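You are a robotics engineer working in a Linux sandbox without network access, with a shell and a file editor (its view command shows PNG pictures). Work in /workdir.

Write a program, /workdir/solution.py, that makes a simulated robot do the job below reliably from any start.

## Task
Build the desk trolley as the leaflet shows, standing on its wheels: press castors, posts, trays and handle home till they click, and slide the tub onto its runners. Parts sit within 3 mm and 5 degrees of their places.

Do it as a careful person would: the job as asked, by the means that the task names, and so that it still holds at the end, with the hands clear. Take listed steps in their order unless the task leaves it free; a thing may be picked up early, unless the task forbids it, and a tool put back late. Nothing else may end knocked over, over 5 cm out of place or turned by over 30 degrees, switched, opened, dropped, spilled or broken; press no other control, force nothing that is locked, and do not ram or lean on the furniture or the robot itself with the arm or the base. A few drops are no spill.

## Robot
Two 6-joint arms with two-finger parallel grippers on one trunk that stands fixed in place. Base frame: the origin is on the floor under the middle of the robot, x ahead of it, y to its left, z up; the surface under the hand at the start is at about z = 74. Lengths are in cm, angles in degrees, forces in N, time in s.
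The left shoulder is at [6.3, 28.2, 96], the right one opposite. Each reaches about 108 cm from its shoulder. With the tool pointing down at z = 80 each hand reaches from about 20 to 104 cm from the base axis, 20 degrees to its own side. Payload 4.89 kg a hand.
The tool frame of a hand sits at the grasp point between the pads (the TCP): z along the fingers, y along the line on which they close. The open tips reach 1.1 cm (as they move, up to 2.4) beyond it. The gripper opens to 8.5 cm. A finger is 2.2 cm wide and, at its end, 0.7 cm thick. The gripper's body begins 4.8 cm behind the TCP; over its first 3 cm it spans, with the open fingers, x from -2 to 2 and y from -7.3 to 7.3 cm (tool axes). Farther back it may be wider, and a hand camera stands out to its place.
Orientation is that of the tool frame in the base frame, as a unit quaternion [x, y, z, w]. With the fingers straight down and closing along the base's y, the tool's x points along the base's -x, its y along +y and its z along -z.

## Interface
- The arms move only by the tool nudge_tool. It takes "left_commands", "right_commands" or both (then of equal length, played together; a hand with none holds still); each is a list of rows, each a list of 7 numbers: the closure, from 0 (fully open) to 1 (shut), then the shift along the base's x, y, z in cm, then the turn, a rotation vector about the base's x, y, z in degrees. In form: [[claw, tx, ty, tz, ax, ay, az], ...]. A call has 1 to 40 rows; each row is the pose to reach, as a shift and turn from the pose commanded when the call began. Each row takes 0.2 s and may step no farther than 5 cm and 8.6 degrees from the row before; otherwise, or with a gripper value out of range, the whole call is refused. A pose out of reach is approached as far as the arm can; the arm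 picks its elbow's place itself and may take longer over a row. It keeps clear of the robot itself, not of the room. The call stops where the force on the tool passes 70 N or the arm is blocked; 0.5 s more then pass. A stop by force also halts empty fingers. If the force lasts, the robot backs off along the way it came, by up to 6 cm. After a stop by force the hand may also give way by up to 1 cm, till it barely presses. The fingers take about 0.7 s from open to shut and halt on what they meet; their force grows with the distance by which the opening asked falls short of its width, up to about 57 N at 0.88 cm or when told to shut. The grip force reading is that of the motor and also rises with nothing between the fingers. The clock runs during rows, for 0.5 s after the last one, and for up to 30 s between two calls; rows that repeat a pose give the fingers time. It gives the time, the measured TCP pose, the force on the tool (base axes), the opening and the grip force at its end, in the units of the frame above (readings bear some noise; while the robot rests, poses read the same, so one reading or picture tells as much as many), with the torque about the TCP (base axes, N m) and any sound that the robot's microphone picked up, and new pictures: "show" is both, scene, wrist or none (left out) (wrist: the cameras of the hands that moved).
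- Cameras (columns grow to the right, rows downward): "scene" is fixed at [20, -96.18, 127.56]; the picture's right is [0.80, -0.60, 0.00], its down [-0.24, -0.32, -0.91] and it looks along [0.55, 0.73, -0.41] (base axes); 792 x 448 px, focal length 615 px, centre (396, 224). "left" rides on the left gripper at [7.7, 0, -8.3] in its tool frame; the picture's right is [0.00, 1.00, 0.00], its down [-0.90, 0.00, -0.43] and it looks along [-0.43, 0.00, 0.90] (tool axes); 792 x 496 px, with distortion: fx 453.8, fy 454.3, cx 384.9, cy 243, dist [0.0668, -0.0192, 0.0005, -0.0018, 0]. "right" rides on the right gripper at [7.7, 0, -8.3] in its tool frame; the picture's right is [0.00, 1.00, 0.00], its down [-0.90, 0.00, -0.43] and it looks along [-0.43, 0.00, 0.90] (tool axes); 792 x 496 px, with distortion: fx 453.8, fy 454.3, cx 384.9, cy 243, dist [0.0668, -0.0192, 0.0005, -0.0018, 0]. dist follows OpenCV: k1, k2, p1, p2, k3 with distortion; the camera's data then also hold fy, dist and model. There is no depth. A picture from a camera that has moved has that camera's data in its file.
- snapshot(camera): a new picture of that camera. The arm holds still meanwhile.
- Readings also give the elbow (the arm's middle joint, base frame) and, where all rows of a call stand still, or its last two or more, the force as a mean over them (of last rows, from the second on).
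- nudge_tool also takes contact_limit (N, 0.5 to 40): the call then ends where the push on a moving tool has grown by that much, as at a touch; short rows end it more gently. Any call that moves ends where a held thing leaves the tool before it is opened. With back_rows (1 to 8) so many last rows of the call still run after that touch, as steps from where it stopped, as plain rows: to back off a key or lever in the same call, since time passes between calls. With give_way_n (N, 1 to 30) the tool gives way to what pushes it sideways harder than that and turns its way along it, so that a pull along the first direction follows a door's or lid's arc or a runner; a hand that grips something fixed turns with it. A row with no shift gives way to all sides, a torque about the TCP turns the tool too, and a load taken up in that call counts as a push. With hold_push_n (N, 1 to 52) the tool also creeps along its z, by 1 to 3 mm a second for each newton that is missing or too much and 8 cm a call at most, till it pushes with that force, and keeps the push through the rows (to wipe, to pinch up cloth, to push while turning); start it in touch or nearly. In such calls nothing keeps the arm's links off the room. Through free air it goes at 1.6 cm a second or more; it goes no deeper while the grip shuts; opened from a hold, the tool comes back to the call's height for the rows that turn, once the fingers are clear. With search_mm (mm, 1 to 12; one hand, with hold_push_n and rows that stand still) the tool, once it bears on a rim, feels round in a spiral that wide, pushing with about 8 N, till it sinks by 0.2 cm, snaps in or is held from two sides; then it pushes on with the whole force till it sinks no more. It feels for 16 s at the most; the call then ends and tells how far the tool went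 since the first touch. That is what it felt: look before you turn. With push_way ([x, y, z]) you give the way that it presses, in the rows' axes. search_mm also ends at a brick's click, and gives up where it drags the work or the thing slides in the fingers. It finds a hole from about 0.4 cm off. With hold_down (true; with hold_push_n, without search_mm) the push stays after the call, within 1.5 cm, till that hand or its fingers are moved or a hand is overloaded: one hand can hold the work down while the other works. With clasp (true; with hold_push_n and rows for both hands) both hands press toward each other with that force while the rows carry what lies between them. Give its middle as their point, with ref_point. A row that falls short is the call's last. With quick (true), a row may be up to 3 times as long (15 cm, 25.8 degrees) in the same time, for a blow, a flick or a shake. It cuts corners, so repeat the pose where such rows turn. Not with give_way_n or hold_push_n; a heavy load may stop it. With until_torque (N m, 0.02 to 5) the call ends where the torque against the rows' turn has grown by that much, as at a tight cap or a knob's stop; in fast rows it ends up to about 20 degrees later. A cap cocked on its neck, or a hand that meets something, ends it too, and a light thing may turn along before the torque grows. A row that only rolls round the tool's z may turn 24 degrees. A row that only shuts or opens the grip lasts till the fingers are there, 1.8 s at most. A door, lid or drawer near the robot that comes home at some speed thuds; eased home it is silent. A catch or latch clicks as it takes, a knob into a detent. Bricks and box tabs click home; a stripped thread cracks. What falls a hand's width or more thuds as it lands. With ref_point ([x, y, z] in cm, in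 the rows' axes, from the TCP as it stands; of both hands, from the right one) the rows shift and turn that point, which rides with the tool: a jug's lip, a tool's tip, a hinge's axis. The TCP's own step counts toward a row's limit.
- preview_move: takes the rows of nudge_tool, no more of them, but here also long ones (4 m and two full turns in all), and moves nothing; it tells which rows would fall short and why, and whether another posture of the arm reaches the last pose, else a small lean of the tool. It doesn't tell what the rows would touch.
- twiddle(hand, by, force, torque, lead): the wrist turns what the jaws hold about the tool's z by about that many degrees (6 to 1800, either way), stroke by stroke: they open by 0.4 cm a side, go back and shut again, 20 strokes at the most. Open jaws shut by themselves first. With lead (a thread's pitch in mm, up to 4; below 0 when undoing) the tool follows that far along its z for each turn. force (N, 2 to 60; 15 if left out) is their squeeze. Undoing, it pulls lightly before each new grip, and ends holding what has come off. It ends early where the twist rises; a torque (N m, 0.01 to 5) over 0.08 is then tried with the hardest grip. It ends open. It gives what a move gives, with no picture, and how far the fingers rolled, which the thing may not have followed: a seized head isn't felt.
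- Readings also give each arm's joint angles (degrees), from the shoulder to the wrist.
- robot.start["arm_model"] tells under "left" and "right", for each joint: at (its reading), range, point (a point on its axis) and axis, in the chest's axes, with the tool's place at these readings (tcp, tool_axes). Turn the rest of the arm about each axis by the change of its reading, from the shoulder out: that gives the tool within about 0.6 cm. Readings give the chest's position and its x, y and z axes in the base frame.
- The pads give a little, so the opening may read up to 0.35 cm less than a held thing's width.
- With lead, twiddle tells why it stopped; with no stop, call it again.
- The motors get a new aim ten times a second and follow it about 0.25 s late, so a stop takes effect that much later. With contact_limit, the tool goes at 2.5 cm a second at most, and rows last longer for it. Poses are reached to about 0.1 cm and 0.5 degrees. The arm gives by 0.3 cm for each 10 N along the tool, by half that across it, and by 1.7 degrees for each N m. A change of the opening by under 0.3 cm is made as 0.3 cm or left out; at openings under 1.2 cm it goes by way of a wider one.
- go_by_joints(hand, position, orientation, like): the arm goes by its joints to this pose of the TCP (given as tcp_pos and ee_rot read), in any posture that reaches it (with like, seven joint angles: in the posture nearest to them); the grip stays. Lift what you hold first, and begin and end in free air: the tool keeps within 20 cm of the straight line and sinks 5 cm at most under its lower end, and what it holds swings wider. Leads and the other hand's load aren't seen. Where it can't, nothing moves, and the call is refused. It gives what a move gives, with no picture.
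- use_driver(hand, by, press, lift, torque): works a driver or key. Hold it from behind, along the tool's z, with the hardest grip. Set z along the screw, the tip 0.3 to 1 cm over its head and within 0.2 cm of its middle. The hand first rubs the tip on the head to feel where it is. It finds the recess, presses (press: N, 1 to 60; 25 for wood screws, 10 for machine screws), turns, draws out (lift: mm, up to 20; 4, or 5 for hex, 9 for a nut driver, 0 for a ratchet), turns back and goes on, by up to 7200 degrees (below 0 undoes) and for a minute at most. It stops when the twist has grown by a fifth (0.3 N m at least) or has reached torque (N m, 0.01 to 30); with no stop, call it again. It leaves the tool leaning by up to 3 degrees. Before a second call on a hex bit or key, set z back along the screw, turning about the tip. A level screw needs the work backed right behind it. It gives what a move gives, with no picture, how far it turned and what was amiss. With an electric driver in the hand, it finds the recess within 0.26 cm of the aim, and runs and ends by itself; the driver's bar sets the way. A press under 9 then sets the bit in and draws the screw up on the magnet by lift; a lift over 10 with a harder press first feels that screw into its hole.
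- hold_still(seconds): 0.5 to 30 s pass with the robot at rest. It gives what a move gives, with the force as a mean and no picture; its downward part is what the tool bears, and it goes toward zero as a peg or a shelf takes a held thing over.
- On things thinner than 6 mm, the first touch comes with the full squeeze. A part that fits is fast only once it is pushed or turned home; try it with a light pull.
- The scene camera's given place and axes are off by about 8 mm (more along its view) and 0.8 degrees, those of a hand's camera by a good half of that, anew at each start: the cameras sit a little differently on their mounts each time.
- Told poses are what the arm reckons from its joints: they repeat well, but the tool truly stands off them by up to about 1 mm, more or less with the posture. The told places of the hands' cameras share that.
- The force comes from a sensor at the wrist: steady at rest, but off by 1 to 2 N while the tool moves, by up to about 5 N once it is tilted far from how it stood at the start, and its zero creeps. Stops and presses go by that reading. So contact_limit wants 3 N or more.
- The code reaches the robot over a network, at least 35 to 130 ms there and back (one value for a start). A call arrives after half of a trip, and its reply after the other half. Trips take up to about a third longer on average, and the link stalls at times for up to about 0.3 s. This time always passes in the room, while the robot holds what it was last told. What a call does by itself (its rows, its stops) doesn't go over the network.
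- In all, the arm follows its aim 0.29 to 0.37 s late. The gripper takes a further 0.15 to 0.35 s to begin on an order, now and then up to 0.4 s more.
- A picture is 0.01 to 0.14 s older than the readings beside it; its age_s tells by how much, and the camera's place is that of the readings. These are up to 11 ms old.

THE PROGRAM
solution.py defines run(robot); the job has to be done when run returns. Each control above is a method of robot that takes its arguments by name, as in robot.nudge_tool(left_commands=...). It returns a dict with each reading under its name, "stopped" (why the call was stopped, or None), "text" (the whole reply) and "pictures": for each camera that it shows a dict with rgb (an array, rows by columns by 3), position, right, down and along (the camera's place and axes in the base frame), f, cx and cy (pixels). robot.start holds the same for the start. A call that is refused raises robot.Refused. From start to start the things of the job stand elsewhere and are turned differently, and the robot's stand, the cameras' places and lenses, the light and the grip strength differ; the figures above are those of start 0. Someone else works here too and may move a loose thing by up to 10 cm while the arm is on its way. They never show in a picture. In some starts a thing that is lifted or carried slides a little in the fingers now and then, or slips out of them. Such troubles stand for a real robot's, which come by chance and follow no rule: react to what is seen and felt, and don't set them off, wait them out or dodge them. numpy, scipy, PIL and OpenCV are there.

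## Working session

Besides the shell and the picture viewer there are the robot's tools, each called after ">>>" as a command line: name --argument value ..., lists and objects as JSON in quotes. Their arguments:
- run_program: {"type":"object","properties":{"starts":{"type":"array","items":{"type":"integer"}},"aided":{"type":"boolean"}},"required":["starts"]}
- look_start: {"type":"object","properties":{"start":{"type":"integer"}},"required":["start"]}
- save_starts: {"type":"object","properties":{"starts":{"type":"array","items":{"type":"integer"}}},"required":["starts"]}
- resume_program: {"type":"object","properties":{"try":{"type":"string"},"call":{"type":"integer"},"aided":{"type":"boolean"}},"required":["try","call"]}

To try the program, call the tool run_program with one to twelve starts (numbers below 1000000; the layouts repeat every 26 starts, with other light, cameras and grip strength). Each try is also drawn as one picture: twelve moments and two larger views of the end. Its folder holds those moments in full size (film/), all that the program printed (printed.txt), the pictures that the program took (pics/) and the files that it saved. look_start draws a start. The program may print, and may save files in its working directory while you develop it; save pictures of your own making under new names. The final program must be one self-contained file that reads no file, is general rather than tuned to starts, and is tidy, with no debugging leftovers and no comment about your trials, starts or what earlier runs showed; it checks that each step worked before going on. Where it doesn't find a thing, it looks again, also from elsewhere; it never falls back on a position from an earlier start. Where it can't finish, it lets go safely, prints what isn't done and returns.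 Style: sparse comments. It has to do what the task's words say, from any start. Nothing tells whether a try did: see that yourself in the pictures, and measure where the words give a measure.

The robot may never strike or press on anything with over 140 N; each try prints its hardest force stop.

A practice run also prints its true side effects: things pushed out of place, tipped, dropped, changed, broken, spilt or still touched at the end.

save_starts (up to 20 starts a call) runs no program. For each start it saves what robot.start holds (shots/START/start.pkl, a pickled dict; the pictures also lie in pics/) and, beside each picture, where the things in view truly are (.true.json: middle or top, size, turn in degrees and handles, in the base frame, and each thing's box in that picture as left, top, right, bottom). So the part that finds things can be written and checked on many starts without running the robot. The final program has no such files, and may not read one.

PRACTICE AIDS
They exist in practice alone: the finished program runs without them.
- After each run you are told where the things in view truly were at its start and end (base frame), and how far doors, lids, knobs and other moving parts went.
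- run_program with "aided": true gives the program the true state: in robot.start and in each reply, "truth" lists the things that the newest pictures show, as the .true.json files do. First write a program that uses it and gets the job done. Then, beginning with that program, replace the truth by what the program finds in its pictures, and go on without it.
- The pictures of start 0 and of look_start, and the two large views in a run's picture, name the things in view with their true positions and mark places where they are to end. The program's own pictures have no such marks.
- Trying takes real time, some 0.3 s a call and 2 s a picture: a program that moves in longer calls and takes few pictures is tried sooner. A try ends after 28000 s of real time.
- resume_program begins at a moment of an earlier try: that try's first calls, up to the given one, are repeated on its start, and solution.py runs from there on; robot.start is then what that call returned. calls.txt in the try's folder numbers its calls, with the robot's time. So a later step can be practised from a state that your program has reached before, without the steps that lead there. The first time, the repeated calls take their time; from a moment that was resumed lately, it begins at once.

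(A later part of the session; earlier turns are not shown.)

>>> run_program --starts '[398,399,400,401,402,403,404,405,406,407,408,409]'

```text
start 398: the program ran to its end; ended at 1469 s after 821 calls; force stops 0; side effects: dt post3 on the floor; picture: runs/080_start398/film.png
truly, at the start (base frame, cm): desk trolley base middle [86.5, -21.5, 75.3], turned -90.0 degrees; small hanging tub middle [77.9, -65.5, 75.8], turned 176.0 degrees; small castor middle [89.5, -37.1, 74.7], turned -84.0 degrees; small castor middle [67.9, -28.6, 74.7], turned -6.0 degrees; small castor middle [83.2, -34.7, 74.7], turned 160.0 degrees; small castor middle [76.2, -55.3, 74.7], turned -146.0 degrees; short post middle [70.1, 17.5, 79.5], turned -92.0 degrees; short post middle [69.9, 12.5, 79.5], turned -92.0 degrees; short post middle [69.8, 7.5, 79.5], turned -92.0 degrees; short post middle [69.6, 2.5, 79.5], turned -92.0 degrees; desk trolley shelf middle [97.9, 17.9, 75.3], turned 7.0 degrees; desk trolley top middle [101.6, -54.4, 75.8], turned -14.0 degrees; small push handle middle [78.1, -6.0, 78.3], turned -89.0 degrees; short post middle [75.5, 17.3, 79.5], turned -92.0 degrees; short post middle [75.3, 12.3, 79.5], turned -92.0 degrees; short post middle [75.1, 7.3, 79.5], turned -92.0 degrees
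truly, at the end (base frame, cm): desk trolley base middle [83.1, -22.7, 80.4], turned 89.0 degrees; small hanging tub middle [77.9, -65.5, 75.8], turned 176.0 degrees; small castor middle [77.2, -31.8, 78.2], turned -142.0 degrees; short post middle [89.0, -13.6, 95.5], turned -93.0 degrees; short post middle [88.6, -32.0, 95.5], turned -165.0 degrees; short post middle [77.2, -31.8, 85.4], turned -19.0 degrees; desk trolley shelf middle [83.1, -22.7, 90.5], turned -91.0 degrees; desk trolley top middle [101.6, -54.4, 75.8], turned -14.0 degrees; small push handle middle [93.6, 0.9, 74.9], turned -94.0 degrees; short post middle [77.2, -31.7, 95.5], turned 73.0 degrees; short post middle [77.6, -13.4, 85.4], turned 159.0 degrees; short post middle [89.0, -13.6, 85.4], turned -125.0 degrees; short post middle [88.6, -32.0, 85.4], turned -32.0 degrees; castor block middle [74.5, -42.0, 74.8], turned -90.0 degrees; small castor hood middle [76.9, -31.1, 76.2], turned to 101.6 degrees (shut 0.0, open 360.0); small castor wheel middle [76.8, -31.0, 75.5], turned to 108.7 degrees (shut 0.0, open 360.0)
truly, parts that move: small castor hood turns from 0 (shut) to 360 (open) degrees: -94.2 at the start, -109 to 109.3 on the way, 101.6 at the end; small castor wheel turns from 0 (shut) to 360 (open) degrees: 108.7 at the start, 108.7 to 108.7 on the way, 108.7 at the end
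the castor is not where it was
the post slipped out of the fingers
no post is in view
no post is in view
no post is in view
no post is in view
no post is in view
no post is in view
no post is in view
Not done: 1 x post, 1 x top, 1 x handle, 1 x tub

start 399: the program ran to its end; ended at 1164 s after 574 calls; force stops 0; side effects: none; picture: runs/080_start399/film.png
truly, at the start (base frame, cm): desk trolley base middle [76.5, -6.5, 75.3], turned -90.0 degrees; small hanging tub middle [65.5, -45.9, 75.8], turned -122.0 degrees; small castor middle [86.1, -22.2, 75.3], turned -124.0 degrees; small castor middle [56.9, -26.7, 74.7], turned 112.0 degrees; small castor middle [65.1, -8.3, 74.7], turned 83.0 degrees; short post middle [60.0, 34.6, 79.5], turned -83.0 degrees; short post middle [60.7, 29.7, 79.5], turned -83.0 degrees; short post middle [61.3, 24.7, 79.5], turned -83.0 degrees; short post middle [62.0, 19.8, 79.5], turned -83.0 degrees; desk trolley shelf middle [82.9, 29.5, 75.3], turned 108.0 degrees; desk trolley top middle [85.5, -36.8, 75.8], turned -106.0 degrees; small push handle middle [61.8, 6.2, 76.0], turned 18.0 degrees; short post middle [65.4, 35.3, 79.5], turned -83.0 degrees; short post middle [66.0, 30.4, 79.5], turned -83.0 degrees; short post middle [66.7, 25.4, 79.5], turned -83.0 degrees; short post middle [67.3, 20.4, 79.5], turned -83.0 degrees
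truly, at the end (base frame, cm): desk trolley base middle [76.6, -6.5, 75.3], turned -90.0 degrees; small hanging tub middle [65.5, -45.9, 75.8], turned -122.0 degrees; small castor middle [82.2, -15.8, 77.5], turned -46.0 degrees; small castor middle [82.3, 2.6, 77.5], turned 16.0 degrees; small castor middle [70.8, -15.7, 77.5], turned -132.0 degrees; small castor middle [77.9, -10.7, 77.2], turned -156.0 degrees; short post middle [60.0, 34.6, 79.5], turned -83.0 degrees; short post middle [60.7, 29.7, 79.5], turned -83.0 degrees; short post middle [61.3, 24.7, 79.5], turned -83.0 degrees; short post middle [62.0, 19.8, 79.5], turned -83.0 degrees; desk trolley shelf middle [82.9, 29.5, 75.3], turned 108.0 degrees; desk trolley top middle [85.5, -36.8, 75.8], turned -106.0 degrees; small push handle middle [61.8, 6.2, 76.0], turned 18.0 degrees; short post middle [65.4, 35.3, 79.5], turned -83.0 degrees; short post middle [66.0, 30.4, 79.5], turned -83.0 degrees; short post middle [66.7, 25.4, 79.5], turned -83.0 degrees
truly, parts that move: small castor wheel turns from 0 (shut) to 360 (open) degrees: 2.2 at the start, -0.6 to 77.9 on the way, -0.6 at the end
the castor slipped out of the fingers
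no castor is in view
no castor is in view
no castor is in view
no castor is in view
no castor is in view
no castor is in view
no castor is in view
Not done: 1 x castor, 8 x post, 1 x shelf, 1 x top, 1 x handle, 1 x tub

start 400: the program ran to its end; ended at 1463 s after 836 calls; force stops 0; side effects: none; picture: runs/080_start400/film.png
truly, at the start (base frame, cm): desk trolley base middle [86.5, -6.5, 75.3], turned -90.0 degrees; small hanging tub middle [81.7, -48.5, 75.8], turned -90.0 degrees; small castor middle [87.4, -25.9, 74.7], turned -66.0 degrees; small castor middle [69.5, -3.3, 74.7], turned -34.0 degrees; short post middle [71.1, 39.0, 79.5], turned -98.0 degrees; short post middle [70.3, 34.0, 79.5], turned -98.0 degrees; short post middle [69.6, 29.1, 79.5], turned -98.0 degrees; short post middle [68.9, 24.1, 79.5], turned -98.0 degrees; desk trolley shelf middle [101.3, 36.0, 75.3], turned -42.0 degrees; desk trolley top middle [107.9, -40.6, 75.8], turned -175.0 degrees; small push handle middle [87.7, 10.2, 78.3], turned -106.0 degrees; short post middle [76.4, 38.2, 79.5], turned -98.0 degrees; short post middle [75.7, 33.2, 79.5], turned -98.0 degrees; short post middle [75.0, 28.3, 79.5], turned -98.0 degrees; short post middle [74.3, 23.4, 79.5], turned -98.0 degrees; small castor wheel middle [71.8, -4.8, 75.7], turned to -1.0 degrees (shut 0.0, open 360.0)
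truly, at the end (base frame, cm): desk trolley base middle [83.6, -7.5, 80.4], turned 91.0 degrees; small castor middle [77.8, 1.6, 78.2], turned 138.0 degrees; small castor middle [78.1, -16.8, 78.2], turned -33.0 degrees; short post middle [77.8, 1.6, 95.5], turned 145.0 degrees; short post middle [77.8, 1.6, 85.4], turned 129.0 degrees; short post middle [78.1, -16.8, 85.4], turned -24.0 degrees; desk trolley shelf middle [83.6, -7.5, 90.5], turned -89.0 degrees; desk trolley top middle [83.6, -7.5, 100.1], turned -89.0 degrees; small push handle middle [83.8, -18.0, 104.4], turned -89.0 degrees; short post middle [89.2, 1.8, 95.5], turned 10.0 degrees; short post middle [78.1, -16.8, 95.5], turned -69.0 degrees; short post middle [89.2, 1.7, 85.4], turned 80.0 degrees; post block middle [72.7, 31.1, 74.9], turned -98.0 degrees; castor block middle [74.5, -27.0, 74.8], turned -90.0 degrees
truly, parts that move: small castor wheel turns from 0 (shut) to 360 (open) degrees: -1 at the start, -19.7 to 79.7 on the way, 66.5 at the end; small castor hood turns from 0 (shut) to 360 (open) degrees: 0 at the start, -144.7 to 29 on the way, -101.1 at the end; small castor hood turns from 0 (shut) to 360 (open) degrees: -85.6 at the start, -85.6 to -85.6 on the way, -85.6 at the end; small castor hood turns from 0 (shut) to 360 (open) degrees: 14.9 at the start, 14.9 to 14.9 on the way, 14.9 at the end; small castor hood turns from 0 (shut) to 360 (open) degrees: -84.1 at the start, -84.2 to -84.1 on the way, -84.2 at the end; small castor hood turns from 0 (shut) to 360 (open) degrees: 16.7 at the start, 16.6 to 16.7 on the way, 16.6 at the end; small castor hood turns from 0 (shut) to 360 (open) degrees: -84.3 at the start, -84.3 to -84.3 on the way, -84.3 at the end; small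 castor hood turns from 0 (shut) to 360 (open) degrees: 16.6 at the start, 16.6 to 16.6 on the way, 16.6 at the end
The trolley is built.

start 401: the program ran to its end; ended at 1537 s after 874 calls; force stops 0; side effects: none; picture: runs/080_start401/film.png
truly, at the start (base frame, cm): desk trolley base middle [86.5, -6.5, 75.3], turned -90.0 degrees; small hanging tub middle [81.3, -46.9, 75.8], turned -81.0 degrees; small castor middle [73.0, -16.8, 74.7], turned 162.0 degrees; small castor middle [75.6, -6.2, 74.7], turned -92.0 degrees; short post middle [73.6, 38.6, 79.5], turned -89.0 degrees; short post middle [73.8, 33.6, 79.5], turned -89.0 degrees; short post middle [73.9, 28.6, 79.5], turned -89.0 degrees; short post middle [74.0, 23.6, 79.5], turned -89.0 degrees; desk trolley shelf middle [97.1, 28.4, 75.3], turned -102.0 degrees; desk trolley top middle [105.2, -42.0, 75.8], turned -150.0 degrees; small push handle middle [67.7, 5.1, 75.4], turned -130.0 degrees; short post middle [79.0, 38.7, 79.5], turned -89.0 degrees; short post middle [79.2, 33.7, 79.5], turned -89.0 degrees; short post middle [79.3, 28.7, 79.5], turned -89.0 degrees; short post middle [79.4, 23.7, 79.5], turned -89.0 degrees; post block middle [76.5, 31.2, 74.9], turned -89.0 degrees
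truly, at the end (base frame, cm): desk trolley base middle [84.0, -6.0, 80.4], turned 91.0 degrees; small hanging tub middle [84.0, -5.9, 97.0], turned 91.0 degrees; small castor middle [78.2, 3.1, 78.2], turned 133.0 degrees; small castor middle [78.5, -15.3, 78.2], turned -139.0 degrees; short post middle [78.1, 3.1, 95.5], turned -134.0 degrees; short post middle [89.9, -15.0, 95.5], turned 171.0 degrees; short post middle [78.2, 3.1, 85.4], turned -57.0 degrees; short post middle [89.9, -15.0, 85.4], turned -12.0 degrees; desk trolley shelf middle [84.0, -6.0, 90.5], turned -89.0 degrees; desk trolley top middle [84.0, -6.0, 100.1], turned -89.0 degrees; small push handle middle [84.3, -16.4, 104.4], turned -89.0 degrees; short post middle [78.5, -15.3, 95.5], turned -104.0 degrees; short post middle [78.5, -15.3, 85.4], turned -58.0 degrees; post block middle [76.5, 31.2, 74.9], turned -89.0 degrees
truly, parts that move: small castor wheel turns from 0 (shut) to 360 (open) degrees: -0.2 at the start, -1.5 to 71.1 on the way, 62.7 at the end; small castor hood turns from 0 (shut) to 360 (open) degrees: 0 at the start, -134.7 to 104 on the way, 4.1 at the end; small castor hood turns from 0 (shut) to 360 (open) degrees: 102 at the start, 102 to 102 on the way, 102 at the end; small castor hood turns from 0 (shut) to 360 (open) degrees: 14.8 at the start, 14.8 to 14.8 on the way, 14.8 at the end; small castor hood turns from 0 (shut) to 360 (open) degrees: 104 at the start, 104 to 105.8 on the way, 105.8 at the end; small castor hood turns from 0 (shut) to 360 (open) degrees: 14.5 at the start, 13.3 to 15.2 on the way, 15.2 at the end; small castor hood turns from 0 (shut) to 360 (open) degrees: 103.4 at the start, 98.1 to 103.4 on the way, 98.1 at the end; small castor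 hood turns from 0 (shut) to 360 (open) degrees: 106.4 at the start, 106.4 to 107.2 on the way, 107 at the end
the tub is not where it was
The trolley is built.

start 402: the program ran to its end; ended at 1423 s after 786 calls; force stops 0; side effects: none; picture: runs/080_start402/film.png
truly, at the start (base frame, cm): desk trolley base middle [81.5, -6.5, 75.3], turned -90.0 degrees; small hanging tub middle [74.6, -45.2, 75.8], turned -126.0 degrees; small castor middle [64.9, -16.2, 74.7], turned -66.0 degrees; small castor middle [84.0, -25.5, 74.7], turned 87.0 degrees; small castor middle [69.1, -12.3, 74.7], turned -101.0 degrees; small castor middle [69.3, 0.0, 74.7], turned 154.0 degrees; short post middle [71.5, 32.9, 79.5], turned -86.0 degrees; short post middle [71.8, 27.9, 79.5], turned -86.0 degrees; short post middle [72.1, 22.9, 79.5], turned -86.0 degrees; short post middle [72.5, 17.9, 79.5], turned -86.0 degrees; desk trolley shelf middle [90.1, 19.1, 75.3], turned -86.0 degrees; desk trolley top middle [97.8, -36.0, 75.8], turned 77.0 degrees; small push handle middle [70.9, 8.8, 78.3], turned -89.0 degrees; short post middle [76.9, 33.2, 79.5], turned -86.0 degrees; short post middle [77.2, 28.2, 79.5], turned -86.0 degrees; short post middle [77.5, 23.2, 79.5], turned -86.0 degrees
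truly, at the end (base frame, cm): desk trolley base middle [78.9, -6.8, 80.4], turned 88.0 degrees; small hanging tub middle [78.8, -6.8, 97.0], turned 88.0 degrees; small castor middle [72.9, -15.7, 78.2], turned -135.0 degrees; small castor middle [73.6, 2.7, 78.2], turned 133.0 degrees; short post middle [73.6, 2.7, 95.5], turned 18.0 degrees; short post middle [84.3, -16.2, 95.5], turned -147.0 degrees; short post middle [73.6, 2.7, 85.4], turned 63.0 degrees; short post middle [72.9, -15.7, 85.4], turned 33.0 degrees; desk trolley shelf middle [78.9, -6.8, 90.5], turned -92.0 degrees; desk trolley top middle [78.9, -6.8, 100.1], turned -92.0 degrees; small push handle middle [78.5, -17.2, 104.4], turned -92.0 degrees; short post middle [85.0, 2.2, 95.5], turned 31.0 degrees; short post middle [72.9, -15.7, 95.5], turned 122.0 degrees; short post middle [85.0, 2.2, 85.4], turned -42.0 degrees; short post middle [84.3, -16.2, 85.3], turned -164.0 degrees; castor block middle [69.5, -27.0, 74.8], turned -90.0 degrees
The trolley is built.

start 403: the program ran to its end; ended at 1803 s after 1030 calls; force stops 0; side effects: none; picture: runs/080_start403/film.png
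truly, at the start (base frame, cm): desk trolley base middle [86.5, -16.5, 75.3], turned -90.0 degrees; small hanging tub middle [73.9, -53.4, 75.8], turned -91.0 degrees; small castor middle [83.6, -32.2, 74.7], turned -125.0 degrees; small castor middle [69.0, -22.9, 74.7], turned -106.0 degrees; small castor middle [72.1, -63.1, 74.7], turned -174.0 degrees; small castor middle [87.7, -31.6, 74.7], turned 74.0 degrees; short post middle [75.3, 24.0, 79.5], turned -103.0 degrees; short post middle [74.2, 19.2, 79.5], turned -103.0 degrees; short post middle [73.1, 14.3, 79.5], turned -103.0 degrees; short post middle [72.0, 9.4, 79.5], turned -103.0 degrees; desk trolley shelf middle [93.2, 19.5, 75.3], turned 93.0 degrees; desk trolley top middle [94.4, -55.3, 75.8], turned 88.0 degrees; small push handle middle [82.3, -0.9, 78.3], turned -89.0 degrees; short post middle [80.5, 22.8, 79.5], turned -103.0 degrees; short post middle [79.4, 18.0, 79.5], turned -103.0 degrees; short post middle [78.3, 13.1, 79.5], turned -103.0 degrees
truly, at the end (base frame, cm): desk trolley base middle [83.9, -15.7, 80.4], turned 90.0 degrees; small hanging tub middle [83.8, -15.6, 97.0], turned -90.0 degrees; small castor middle [78.2, -6.6, 78.2], turned 137.0 degrees; short post middle [78.3, -25.0, 95.5], turned 109.0 degrees; short post middle [78.2, -6.6, 85.4], turned -133.0 degrees; short post middle [78.3, -25.0, 85.4], turned 131.0 degrees; desk trolley shelf middle [83.9, -15.7, 90.5], turned 90.0 degrees; desk trolley top middle [84.0, -15.7, 100.1], turned -90.0 degrees; small push handle middle [84.0, -26.1, 104.4], turned -90.0 degrees; short post middle [78.2, -6.6, 95.5], turned 47.0 degrees; short post middle [89.7, -24.9, 95.5], turned 152.0 degrees; short post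 middle [89.7, -24.9, 85.4], turned 66.0 degrees; castor block middle [74.5, -37.0, 74.8], turned -90.0 degrees
truly, parts that move: small castor hood turns from 0 (shut) to 360 (open) degrees: 112.7 at the start, -140.6 to 118.5 on the way, -17.3 at the end; small castor wheel turns from 0 (shut) to 360 (open) degrees: 84.9 at the start, 84.9 to 84.9 on the way, 84.9 at the end
the post slipped out of the fingers
the top slipped out of the fingers
the tub slipped out of the fingers
The trolley is built.

start 404: the program ran to its end; ended at 1782 s after 967 calls; force stops 0; side effects: none; picture: runs/080_start404/film.png
truly, at the start (base frame, cm): desk trolley base middle [86.5, -16.5, 75.3], turned -90.0 degrees; small hanging tub middle [87.2, -61.3, 75.8], turned -91.0 degrees; small castor middle [76.2, -23.2, 74.6], turned 9.0 degrees; small castor middle [72.9, -16.9, 74.7], turned -61.0 degrees; small castor middle [71.3, -8.1, 74.7], turned -116.0 degrees; small castor middle [74.6, -47.2, 74.6], turned 99.0 degrees; short post middle [70.8, 26.0, 79.5], turned -91.0 degrees; short post middle [70.8, 21.0, 79.5], turned -91.0 degrees; short post middle [70.7, 16.0, 79.5], turned -91.0 degrees; short post middle [70.6, 11.0, 79.5], turned -91.0 degrees; desk trolley shelf middle [101.6, 19.3, 75.3], turned -37.0 degrees; desk trolley top middle [93.7, -39.8, 75.8], turned 96.0 degrees; small push handle middle [100.8, -15.9, 75.7], turned 3.0 degrees; short post middle [76.2, 25.9, 79.5], turned -91.0 degrees; short post middle [76.2, 20.9, 79.5], turned -91.0 degrees; short post middle [76.1, 15.9, 79.5], turned -91.0 degrees
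truly, at the end (base frame, cm): desk trolley base middle [84.4, -14.5, 80.4], turned 92.0 degrees; small hanging tub middle [84.4, -14.6, 97.0], turned -89.0 degrees; small castor middle [78.5, -5.4, 78.2], turned 131.0 degrees; short post middle [78.5, -5.5, 95.5], turned -72.0 degrees; short post middle [79.0, -23.8, 95.5], turned 123.0 degrees; short post middle [78.5, -5.4, 85.4], turned 74.0 degrees; short post middle [79.0, -23.8, 85.4], turned -101.0 degrees; desk trolley shelf middle [84.4, -14.5, 90.5], turned -88.0 degrees; desk trolley top middle [84.4, -14.5, 100.1], turned 92.0 degrees; small push handle middle [84.2, -4.1, 104.4], turned 92.0 degrees; short post middle [89.9, -5.1, 95.5], turned -147.0 degrees; short post middle [89.9, -5.1, 85.4], turned -14.0 degrees; short post middle [90.4, -23.5, 85.4], turned 57.0 degrees; castor block middle [74.5, -37.0, 74.8], turned -90.0 degrees
the fingers missed the castor
The trolley is built.

start 405: the program ran to its end; ended at 1786 s after 1024 calls; force stops 0; side effects: none; picture: runs/080_start405/film.png
truly, at the start (base frame, cm): desk trolley base middle [81.5, -11.5, 75.3], turned -90.0 degrees; small hanging tub middle [70.2, -52.6, 75.8], turned -83.0 degrees; small castor middle [91.1, -25.5, 74.7], turned 54.0 degrees; small castor middle [65.5, -9.8, 74.7], turned 95.0 degrees; small castor middle [69.1, -21.6, 74.6], turned -69.0 degrees; short post middle [66.1, 33.6, 79.5], turned -78.0 degrees; short post middle [67.2, 28.7, 79.5], turned -78.0 degrees; short post middle [68.2, 23.8, 79.5], turned -78.0 degrees; short post middle [69.3, 18.9, 79.5], turned -78.0 degrees; desk trolley shelf middle [96.5, 29.2, 75.3], turned 53.0 degrees; desk trolley top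 middle [91.8, -49.9, 75.8], turned -16.0 degrees; small push handle middle [63.8, 5.1, 75.7], turned -163.0 degrees; short post middle [71.4, 34.7, 79.5], turned -78.0 degrees; short post middle [72.4, 29.8, 79.5], turned -78.0 degrees; short post middle [73.5, 24.9, 79.5], turned -78.0 degrees; short post middle [74.5, 20.0, 79.5], turned -78.0 degrees
truly, at the end (base frame, cm): desk trolley base middle [79.2, -13.2, 80.4], turned 90.0 degrees; small hanging tub middle [79.1, -13.2, 97.0], turned 90.0 degrees; small castor middle [73.6, -22.5, 78.2], turned -137.0 degrees; small castor middle [73.5, -4.1, 78.2], turned 138.0 degrees; short post middle [73.5, -4.1, 95.5], turned -1.0 degrees; short post middle [85.0, -22.4, 95.5], turned 159.0 degrees; short post middle [85.0, -22.4, 85.4], turned -33.0 degrees; desk trolley shelf middle [79.2, -13.2, 90.5], turned 90.0 degrees; desk trolley top middle [79.2, -13.2, 100.1], turned -90.0 degrees; small push handle middle [79.3, -23.7, 104.4], turned -90.0 degrees; short post middle [73.6, -22.5, 95.5], turned 102.0 degrees; short post middle [73.5, -4.1, 85.4], turned -20.0 degrees; short post middle [73.6, -22.5, 85.4], turned 58.0 degrees; castor block middle [69.5, -32.0, 74.8], turned -90.0 degrees; post block middle [70.3, 26.8, 74.9], turned -78.0 degrees
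the castor or the trolley is not where it was
there is no room for the fingers at the base
The trolley is built.

start 406: the program ran to its end; ended at 1760 s after 1002 calls; force stops 0; side effects: none; picture: runs/080_start406/film.png
truly, at the start (base frame, cm): desk trolley base middle [81.5, -11.5, 75.3], turned -90.0 degrees; small hanging tub middle [70.8, -52.1, 75.8], turned -101.0 degrees; small castor middle [69.5, -15.7, 74.7], turned 103.0 degrees; small castor middle [69.1, -4.8, 74.7], turned 105.0 degrees; small castor middle [62.0, -38.4, 74.7], turned -87.0 degrees; small castor middle [98.6, -12.6, 74.7], turned 139.0 degrees; short post middle [69.0, 30.2, 79.5], turned -82.0 degrees; short post middle [69.6, 25.2, 79.5], turned -82.0 degrees; short post middle [70.3, 20.3, 79.5], turned -82.0 degrees; short post middle [71.0, 15.3, 79.5], turned -82.0 degrees; desk trolley shelf middle [94.6, 28.6, 75.3], turned 22.0 degrees; desk trolley top middle [91.3, -46.0, 75.8], turned 112.0 degrees; small push handle middle [78.4, 4.7, 78.3], turned -86.0 degrees; short post middle [74.3, 30.9, 79.5], turned -82.0 degrees; short post middle [75.0, 25.9, 79.5], turned -82.0 degrees; short post middle [75.7, 21.0, 79.5], turned -82.0 degrees
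truly, at the end (base frame, cm): desk trolley base middle [78.9, -11.5, 80.4], turned 89.0 degrees; small hanging tub middle [78.8, -11.5, 97.0], turned -91.0 degrees; small castor middle [73.4, -2.2, 78.2], turned 130.0 degrees; small castor middle [73.0, -20.6, 78.2], turned -127.0 degrees; short post middle [73.4, -2.2, 95.5], turned -37.0 degrees; short post middle [73.0, -20.6, 95.5], turned -72.0 degrees; short post middle [73.4, -2.2, 85.4], turned 81.0 degrees; short post middle [73.0, -20.6, 85.4], turned 7.0 degrees; desk trolley shelf middle [78.9, -11.5, 90.5], turned 89.0 degrees; desk trolley top middle [78.9, -11.5, 100.1], turned -91.0 degrees; small push handle middle [78.7, -21.9, 104.4], turned -91.0 degrees; short post middle [84.4, -20.8, 95.5], turned -60.0 degrees; short post middle [84.4, -20.8, 85.4], turned 142.0 degrees; castor block middle [69.5, -32.0, 74.8], turned -90.0 degrees
the castor slipped out of the fingers
the post slipped out of the fingers
The trolley is built.

start 407: the program ran to its end; ended at 1551 s after 879 calls; force stops 0; side effects: none; picture: runs/080_start407/film.png
truly, at the start (base frame, cm): desk trolley base middle [86.5, -1.5, 75.3], turned -90.0 degrees; small hanging tub middle [73.9, -50.7, 75.8], turned -167.0 degrees; small castor middle [75.7, -3.7, 74.7], turned -77.0 degrees; small castor middle [65.1, -23.4, 74.6], turned 19.0 degrees; small castor middle [70.1, 0.1, 74.7], turned -80.0 degrees; short post middle [71.2, 42.9, 79.5], turned -96.0 degrees; short post middle [70.7, 37.9, 79.5], turned -96.0 degrees; short post middle [70.2, 32.9, 79.5], turned -96.0 degrees; short post middle [69.7, 28.0, 79.5], turned -96.0 degrees; desk trolley shelf middle [98.2, 36.1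, 75.3], turned 68.0 degrees; desk trolley top middle [95.1, -29.7, 75.8], turned -22.0 degrees; small push handle middle [101.7, 9.6, 75.7], turned -22.0 degrees; short post middle [76.6, 42.3, 79.5], turned -96.0 degrees; short post middle [76.1, 37.4, 79.5], turned -96.0 degrees; short post middle [75.6, 32.4, 79.5], turned -96.0 degrees; short post middle [75.1, 27.4, 79.5], turned -96.0 degrees
truly, at the end (base frame, cm): desk trolley base middle [83.4, -1.3, 80.4], turned 92.0 degrees; small castor middle [77.4, 7.6, 78.2], turned 138.0 degrees; small castor middle [78.0, -10.7, 78.2], turned -133.0 degrees; short post middle [77.3, 7.6, 95.5], turned 41.0 degrees; short post middle [77.4, 7.6, 85.4], turned -108.0 degrees; desk trolley shelf middle [83.4, -1.3, 90.5], turned 92.0 degrees; desk trolley top middle [83.4, -1.4, 100.1], turned -88.0 degrees; short post middle [78.0, -10.8, 85.4], turned 26.0 degrees; post block middle [73.2, 35.2, 74.9], turned -96.0 degrees
truly, parts that move: small castor wheel turns from 0 (shut) to 360 (open) degrees: -1 at the start, -1 to 72.8 on the way, 64.5 at the end; small castor hood turns from 0 (shut) to 360 (open) degrees: 0 at the start, -115.3 to 118.1 on the way, -24.5 at the end; small castor hood turns from 0 (shut) to 360 (open) degrees: 100.2 at the start, 100.2 to 100.2 on the way, 100.2 at the end; small castor hood turns from 0 (shut) to 360 (open) degrees: 10.9 at the start, 10.9 to 10.9 on the way, 10.9 at the end; small castor hood turns from 0 (shut) to 360 (open) degrees: 104.3 at the start, 104.3 to 104.3 on the way, 104.3 at the end; small castor hood turns from 0 (shut) to 360 (open) degrees: 10.9 at the start, 10.9 to 10.9 on the way, 10.9 at the end; small castor hood turns from 0 (shut)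 to 360 (open) degrees: 117.1 at the start, 115.8 to 118.1 on the way, 115.8 at the end; small castor hood turns from 0 (shut) to 360 (open) degrees: 1.8 at the start, 1.8 to 3.2 on the way, 3.2 at the end
The trolley is built.

start 408: the program ran to its end; ended at 1579 s after 923 calls; force stops 0; side effects: none; picture: runs/080_start408/film.png
truly, at the start (base frame, cm): desk trolley base middle [81.5, -11.5, 75.3], turned -90.0 degrees; small hanging tub middle [73.2, -50.0, 75.8], turned -88.0 degrees; small castor middle [79.3, -33.7, 74.7], turned -97.0 degrees; small castor middle [65.5, -13.0, 74.7], turned 63.0 degrees; small castor middle [63.9, -6.4, 74.7], turned 16.0 degrees; small castor middle [68.5, -20.6, 74.7], turned 92.0 degrees; short post middle [67.1, 28.2, 79.5], turned -100.0 degrees; short post middle [66.3, 23.2, 79.5], turned -100.0 degrees; short post middle [65.5, 18.3, 79.5], turned -100.0 degrees; short post middle [64.6, 13.4, 79.5], turned -100.0 degrees; desk trolley shelf middle [92.6, 24.6, 75.3], turned -149.0 degrees; desk trolley top middle [92.0, -49.7, 75.8], turned 79.0 degrees; small push handle middle [96.7, -10.6, 75.7], turned -163.0 degrees; short post middle [72.5, 27.3, 79.5], turned -100.0 degrees; short post middle [71.6, 22.3, 79.5], turned -100.0 degrees; short post middle [70.8, 17.4, 79.5], turned -100.0 degrees
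truly, at the end (base frame, cm): desk trolley base middle [79.3, -10.2, 80.4], turned 89.0 degrees; small hanging tub middle [79.2, -10.1, 97.0], turned -90.0 degrees; small castor middle [73.5, -19.3, 78.2], turned -133.0 degrees; small castor middle [73.7, -0.9, 78.2], turned 137.0 degrees; short post middle [73.8, -0.9, 95.5], turned -25.0 degrees; short post middle [73.5, -19.3, 95.5], turned 107.0 degrees; short post middle [73.7, -0.9, 85.4], turned 111.0 degrees; short post middle [73.5, -19.3, 85.4], turned 126.0 degrees; desk trolley shelf middle [79.3, -10.2, 90.5], turned -91.0 degrees; desk trolley top middle [79.3, -10.2, 100.1], turned -91.0 degrees; small push handle middle [79.2, -20.6, 104.4], turned -91.0 degrees; short post middle [85.1, -1.0, 85.4], turned 20.0 degrees; short post middle [84.9, -19.4, 85.4], turned -71.0 degrees; castor block middle [69.5, -32.0, 74.8], turned -90.0 degrees; post block middle [68.6, 20.3, 74.9], turned -100.0 degrees
truly, parts that move: small castor wheel turns from 0 (shut) to 360 (open) degrees: -0.2 at the start, -1 to 61.2 on the way, 33.4 at the end; small castor hood turns from 0 (shut) to 360 (open) degrees: -1 at the start, -120.1 to 104.4 on the way, -47.9 at the end
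The trolley is built.

start 409: the program ran to its end; ended at 2193 s after 1218 calls; force stops 0; side effects: none; picture: runs/080_start409/film.png
truly, at the start (base frame, cm): desk trolley base middle [81.5, -11.5, 75.3], turned -90.0 degrees; small hanging tub middle [69.4, -57.5, 75.8], turned 13.0 degrees; small castor middle [71.4, -46.4, 74.6], turned -30.0 degrees; small castor middle [63.0, -42.7, 74.7], turned 131.0 degrees; small castor middle [85.7, -31.9, 74.7], turned 105.0 degrees; small castor middle [69.3, -19.8, 74.7], turned -113.0 degrees; short post middle [67.7, 27.2, 79.5], turned -91.0 degrees; short post middle [67.6, 22.2, 79.5], turned -91.0 degrees; short post middle [67.5, 17.2, 79.5], turned -91.0 degrees; short post middle [67.4, 12.2, 79.5], turned -91.0 degrees; desk trolley shelf middle [97.8, 22.6, 75.3], turned 90.0 degrees; desk trolley top middle [87.8, -46.1, 75.8], turned 93.0 degrees; small push handle middle [83.9, 4.1, 75.7], turned -92.0 degrees; short post middle [73.1, 27.0, 79.5], turned -91.0 degrees; short post middle [73.0, 22.0, 79.5], turned -91.0 degrees; short post middle [72.9, 17.0, 79.5], turned -91.0 degrees
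truly, at the end (base frame, cm): desk trolley base middle [79.5, -12.5, 80.4], turned 86.0 degrees; small hanging tub middle [70.7, -44.9, 76.7], turned 41.0 degrees; small castor middle [84.6, -22.0, 78.2], turned -42.0 degrees; small castor middle [74.4, -2.9, 78.2], turned 132.0 degrees; short post middle [74.4, -2.9, 95.5], turned 82.0 degrees; short post middle [73.2, -21.3, 95.5], turned 145.0 degrees; short post middle [74.4, -2.9, 85.4], turned 40.0 degrees; short post middle [73.2, -21.3, 85.4], turned -139.0 degrees; desk trolley shelf middle [79.5, -12.5, 90.5], turned 86.0 degrees; desk trolley top middle [79.5, -12.5, 100.1], turned -94.0 degrees; small push handle middle [78.8, -22.9, 104.4], turned -94.0 degrees; short post middle [85.8, -3.7, 95.5], turned 158.0 degrees; short post middle [85.8, -3.7, 85.4], turned -48.0 degrees; short post middle [84.6, -22.0, 85.4], turned 22.0 degrees; castor block middle [69.5, -32.0, 74.8], turned -90.0 degrees
truly, parts that move: small castor wheel turns from 0 (shut) to 360 (open) degrees: -0.8 at the start, -43.6 to 133.1 on the way, -15.2 at the end; small castor hood turns from 0 (shut) to 360 (open) degrees: 0 at the start, -153.2 to 103.5 on the way, -39.8 at the end; small castor hood turns from 0 (shut) to 360 (open) degrees: 100.3 at the start, 100.3 to 101.1 on the way, 101 at the end; small castor hood turns from 0 (shut) to 360 (open) degrees: 12.2 at the start, 12.2 to 12.9 on the way, 12.8 at the end; small castor hood turns from 0 (shut) to 360 (open) degrees: 101 at the start, 101 to 101 on the way, 101 at the end; small castor hood turns from 0 (shut) to 360 (open) degrees: 12.7 at the start, 12.7 to 12.7 on the way, 12.7 at the end; small castor hood turns from 0 (shut) to 360 (open) degrees: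 101 at the start, 101 to 101 on the way, 101 at the end; small castor hood turns from 0 (shut) to 360 (open) degrees: 12.8 at the start, 12.8 to 12.8 on the way, 12.8 at the end
the castor slipped out of the fingers
the castor slipped out of the fingers
the post slipped out of the fingers
the tub slipped out of the fingers
the tub can't be gripped where it lies
the tub can't be gripped where it lies
the tub can't be gripped where it lies
the tub can't be gripped where it lies
the tub can't be gripped where it lies
the tub can't be gripped where it lies
Not done: 1 x tub
```

```bash
cd /workdir; for d in runs/080_*; do echo "== $d"; grep -E '!!|held th|SHORT|TEXT|thud' $d/log.txt | cut -c1-150 | head -9; grep find_in_hand $d/log.txt | cut -c1-140; done
```

```text
== runs/080_start398
[143 p40 45s] !! inspect the castor is not where it was pics [38, 37, 39] scores [0.33]
[460 p90 77s]    STOP row 6 (right hand): the held th [72.17, 0.69, 92.24] [-0.6, 0.3, 0.5]
[460 p90 77s] !! insert the post slipped out of the fingers pics [89] scores [0.79]
[461 p90 77s]    heard: thud, thud
[662 p124 100s] !! fetch no post is in view pics [122, 123] scores [0.73, 0.77]
[690 p136 110s] !! fetch no post is in view pics [126, 127] scores [0.65]
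[716 p148 119s] !! fetch no post is in view pics [138, 139] scores [0.57]
[742 p160 129s] !! fetch no post is in view pics [150, 149, 151] scores [0.4]
[768 p172 139s] !! fetch no post is in view pics [162, 163, 161] scores [0.53]
[337 p77 73s]    find_in_hand -> (75.15 -19.90 88.92 y-89.9 t0.7) was base(75.18 -19.89 89.12 y-89.8 t0.1) pics [76] scores [0.92]
== runs/080_start399
[73 p30 38s] !! insert the castor slipped out of the fingers pics [29] scores [0.76]
[110 p45 52s] !! inspect the castor is not where it was pics [30, 31, 36] scores [0.38]
[118 p48 52s] !! inspect the castor is not where it was pics [30, 31, 36] scores [0.38]
[124 p51 53s] !! inspect the castor is not where it was pics [30, 31, 36] scores [0.38]
[258 p73 72s] !! fetch no castor is in view pics [71, 72] scores [0.8, 0.74]
[294 p88 81s] !! inspect the castor is not where it was pics [82, 81] scores [0.16]
[307 p91 82s] !! inspect the castor is not where it was pics [89] scores [0.33]
[315 p94 83s] !! inspect the castor is not where it was pics [89] scores [0.33]
[315 p94 83s] !! fetch no castor is in view pics [89] scores [0.33]
== runs/080_start400
[203 p48 44s]    STOP row 2 (right hand): the held th [79.82, -4.8, 79.73] [0.3, 0.2, -0.6]
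[256 p56 49s]    STOP row 2 (left hand): the held thi [67.58, -4.71, 79.85] [0.0, -0.4, -0.4]
[278 p59 51s]    find_in_hand -> (75.03 -4.67 88.83 y-89.8 t0.7) was base(75.15 -4.85 89.10 y-90.4 t0.4) pics [58] scores [0.93]
== runs/080_start401
[734 p122 78s] !! approach the tub is not where it was pics [121] scores [0.09]
[272 p58 50s]    find_in_hand -> (75.57 -6.15 88.97 y-89.7 t0.5) was base(75.60 -6.37 89.07 y-89.8 t0.2) pics [57] scores [0.91]
== runs/080_start402
[256 p54 47s]    find_in_hand -> (70.36 -6.37 88.78 y-90.0 t0.1) was base(70.46 -6.49 89.01 y-90.2 t0.1) pics [53] scores [0.89]
== runs/080_start403
[232 p50 40s]    STOP row 2 (right hand): the held th [67.9, -16.12, 80.03] [0.0, -0.3, -0.5]
[332 p60 46s]    STOP row 4 (right hand): the held th [72.49, 6.19, 92.41] [0.9, 0.3, -0.1]
[332 p60 46s] !! insert the post slipped out of the fingers pics [59] scores [0.78]
[717 p121 81s]    STOP row 5 (right hand): the held th [87.92, -53.6, 94.6] [-0.8, -1.2, -0.5]
[717 p121 81s] !! insert the top slipped out of the fingers pics [120] scores [0.77]
[895 p157 100s]    STOP row 5 (right hand): the held th [67.83, -55.63, 93.96] [1.5, -0.4, -0.5]
[895 p157 100s] !! hang_tub the tub slipped out of the fingers pics [156] scores [0.85]
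[260 p53 41s]    find_in_hand -> (76.58 -16.02 88.94 y-90.7 t0.8) was base(76.58 -16.14 89.08 y-90.3 t0.3) pics [52] scores [0.91]
== runs/080_start404
[70 p29 30s] !! close the fingers missed the castor pics [28] scores [0.73]
[339 p78 72s]    find_in_hand -> (75.47 -15.12 88.93 y-90.2 t0.5) was base(75.54 -15.14 89.07 y-90.2 t0.1) pics [77] scores [0.91]
== runs/080_start405
[79 p32 31s] !! measure the castor or the trolley is not where it was pics [30, 31] scores [0.69, 0.25]
[848 p151 103s] !! approach there is no room for the fingers at the base pics [150] scores [0.67]
[334 p80 74s]    find_in_hand -> (72.41 -13.08 89.00 y-89.7 t0.7) was base(72.43 -13.18 89.10 y-89.8 t0.2) pics [79] scores [0.92]
== runs/080_start406
[153 p42 35s] !! insert the castor slipped out of the fingers pics [41] scores [0.78]
[612 p109 69s]    STOP row 5 (left hand): the held thi [76.29, 24.77, 102.32] [-1.0, -1.4, -0.5]
[612 p109 69s]    heard: thud
[612 p109 69s] !! insert the post slipped out of the fingers pics [108] scores [0.83]
[300 p70 54s]    find_in_hand -> (70.40 -11.34 88.93 y-89.9 t0.9) was base(70.44 -11.46 89.10 y-90.2 t0.1) pics [69] scores [0.93]
== runs/080_start407
[267 p58 45s]    find_in_hand -> (75.10 -1.22 88.88 y-89.8 t0.0) was base(75.18 -1.37 89.07 y-89.9 t0.2) pics [57] scores [0.91]
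== runs/080_start408
[272 p58 46s]    find_in_hand -> (71.38 -11.09 88.82 y-89.2 t0.4) was base(71.33 -11.31 89.05 y-89.9 t0.2) pics [57] scores [0.92]
== runs/080_start409
[75 p30 34s]    STOP row 5 (right hand): the held th [75.51, -21.79, 84.76] [-0.2, -0.7, 0.3]
[75 p30 34s] !! insert the castor slipped out of the fingers pics [29] scores [0.77]
[162 p52 57s]    STOP row 9 (right hand): the held th [80.72, -26.01, 84.82] [0.1, -0.6, -0.3]
[162 p52 57s] !! insert the castor slipped out of the fingers pics [51] scores [0.74]
[360 p88 89s]    TEXT left hand : row 5 (row 5: the arm would meet the robot's body; short by 0.6 cm and 0.0 degrees) [28.71, 46.92, 100.54] [-60.7, -
[364 p88 89s]    SHORT left (45.96 45.97 103.88 y169.8 t170.3) -> (52.88 -12.30 75.35 y-89.8 t89.9) at (53.47 -12.29 75.55 y-89.8 t89.8) other (62.41 
[506 p103 95s]    STOP row 7 (left hand): the held thi [68.78, 12.58, 92.25] [0.2, 0.2, 0.3]
[506 p103 95s] !! insert the post slipped out of the fingers pics [102] scores [0.79]
[1024 p188 133s]    STOP row 8 (right hand): the held th [64.96, -34.72, 119.38] [-0.4, -0.7, -0.1]
[380 p90 90s]    find_in_hand -> (70.44 -12.21 88.90 y-90.0 t0.5) was base(70.42 -12.30 89.10 y-90.0 t0.2) pics [89] scores [0.9]
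```

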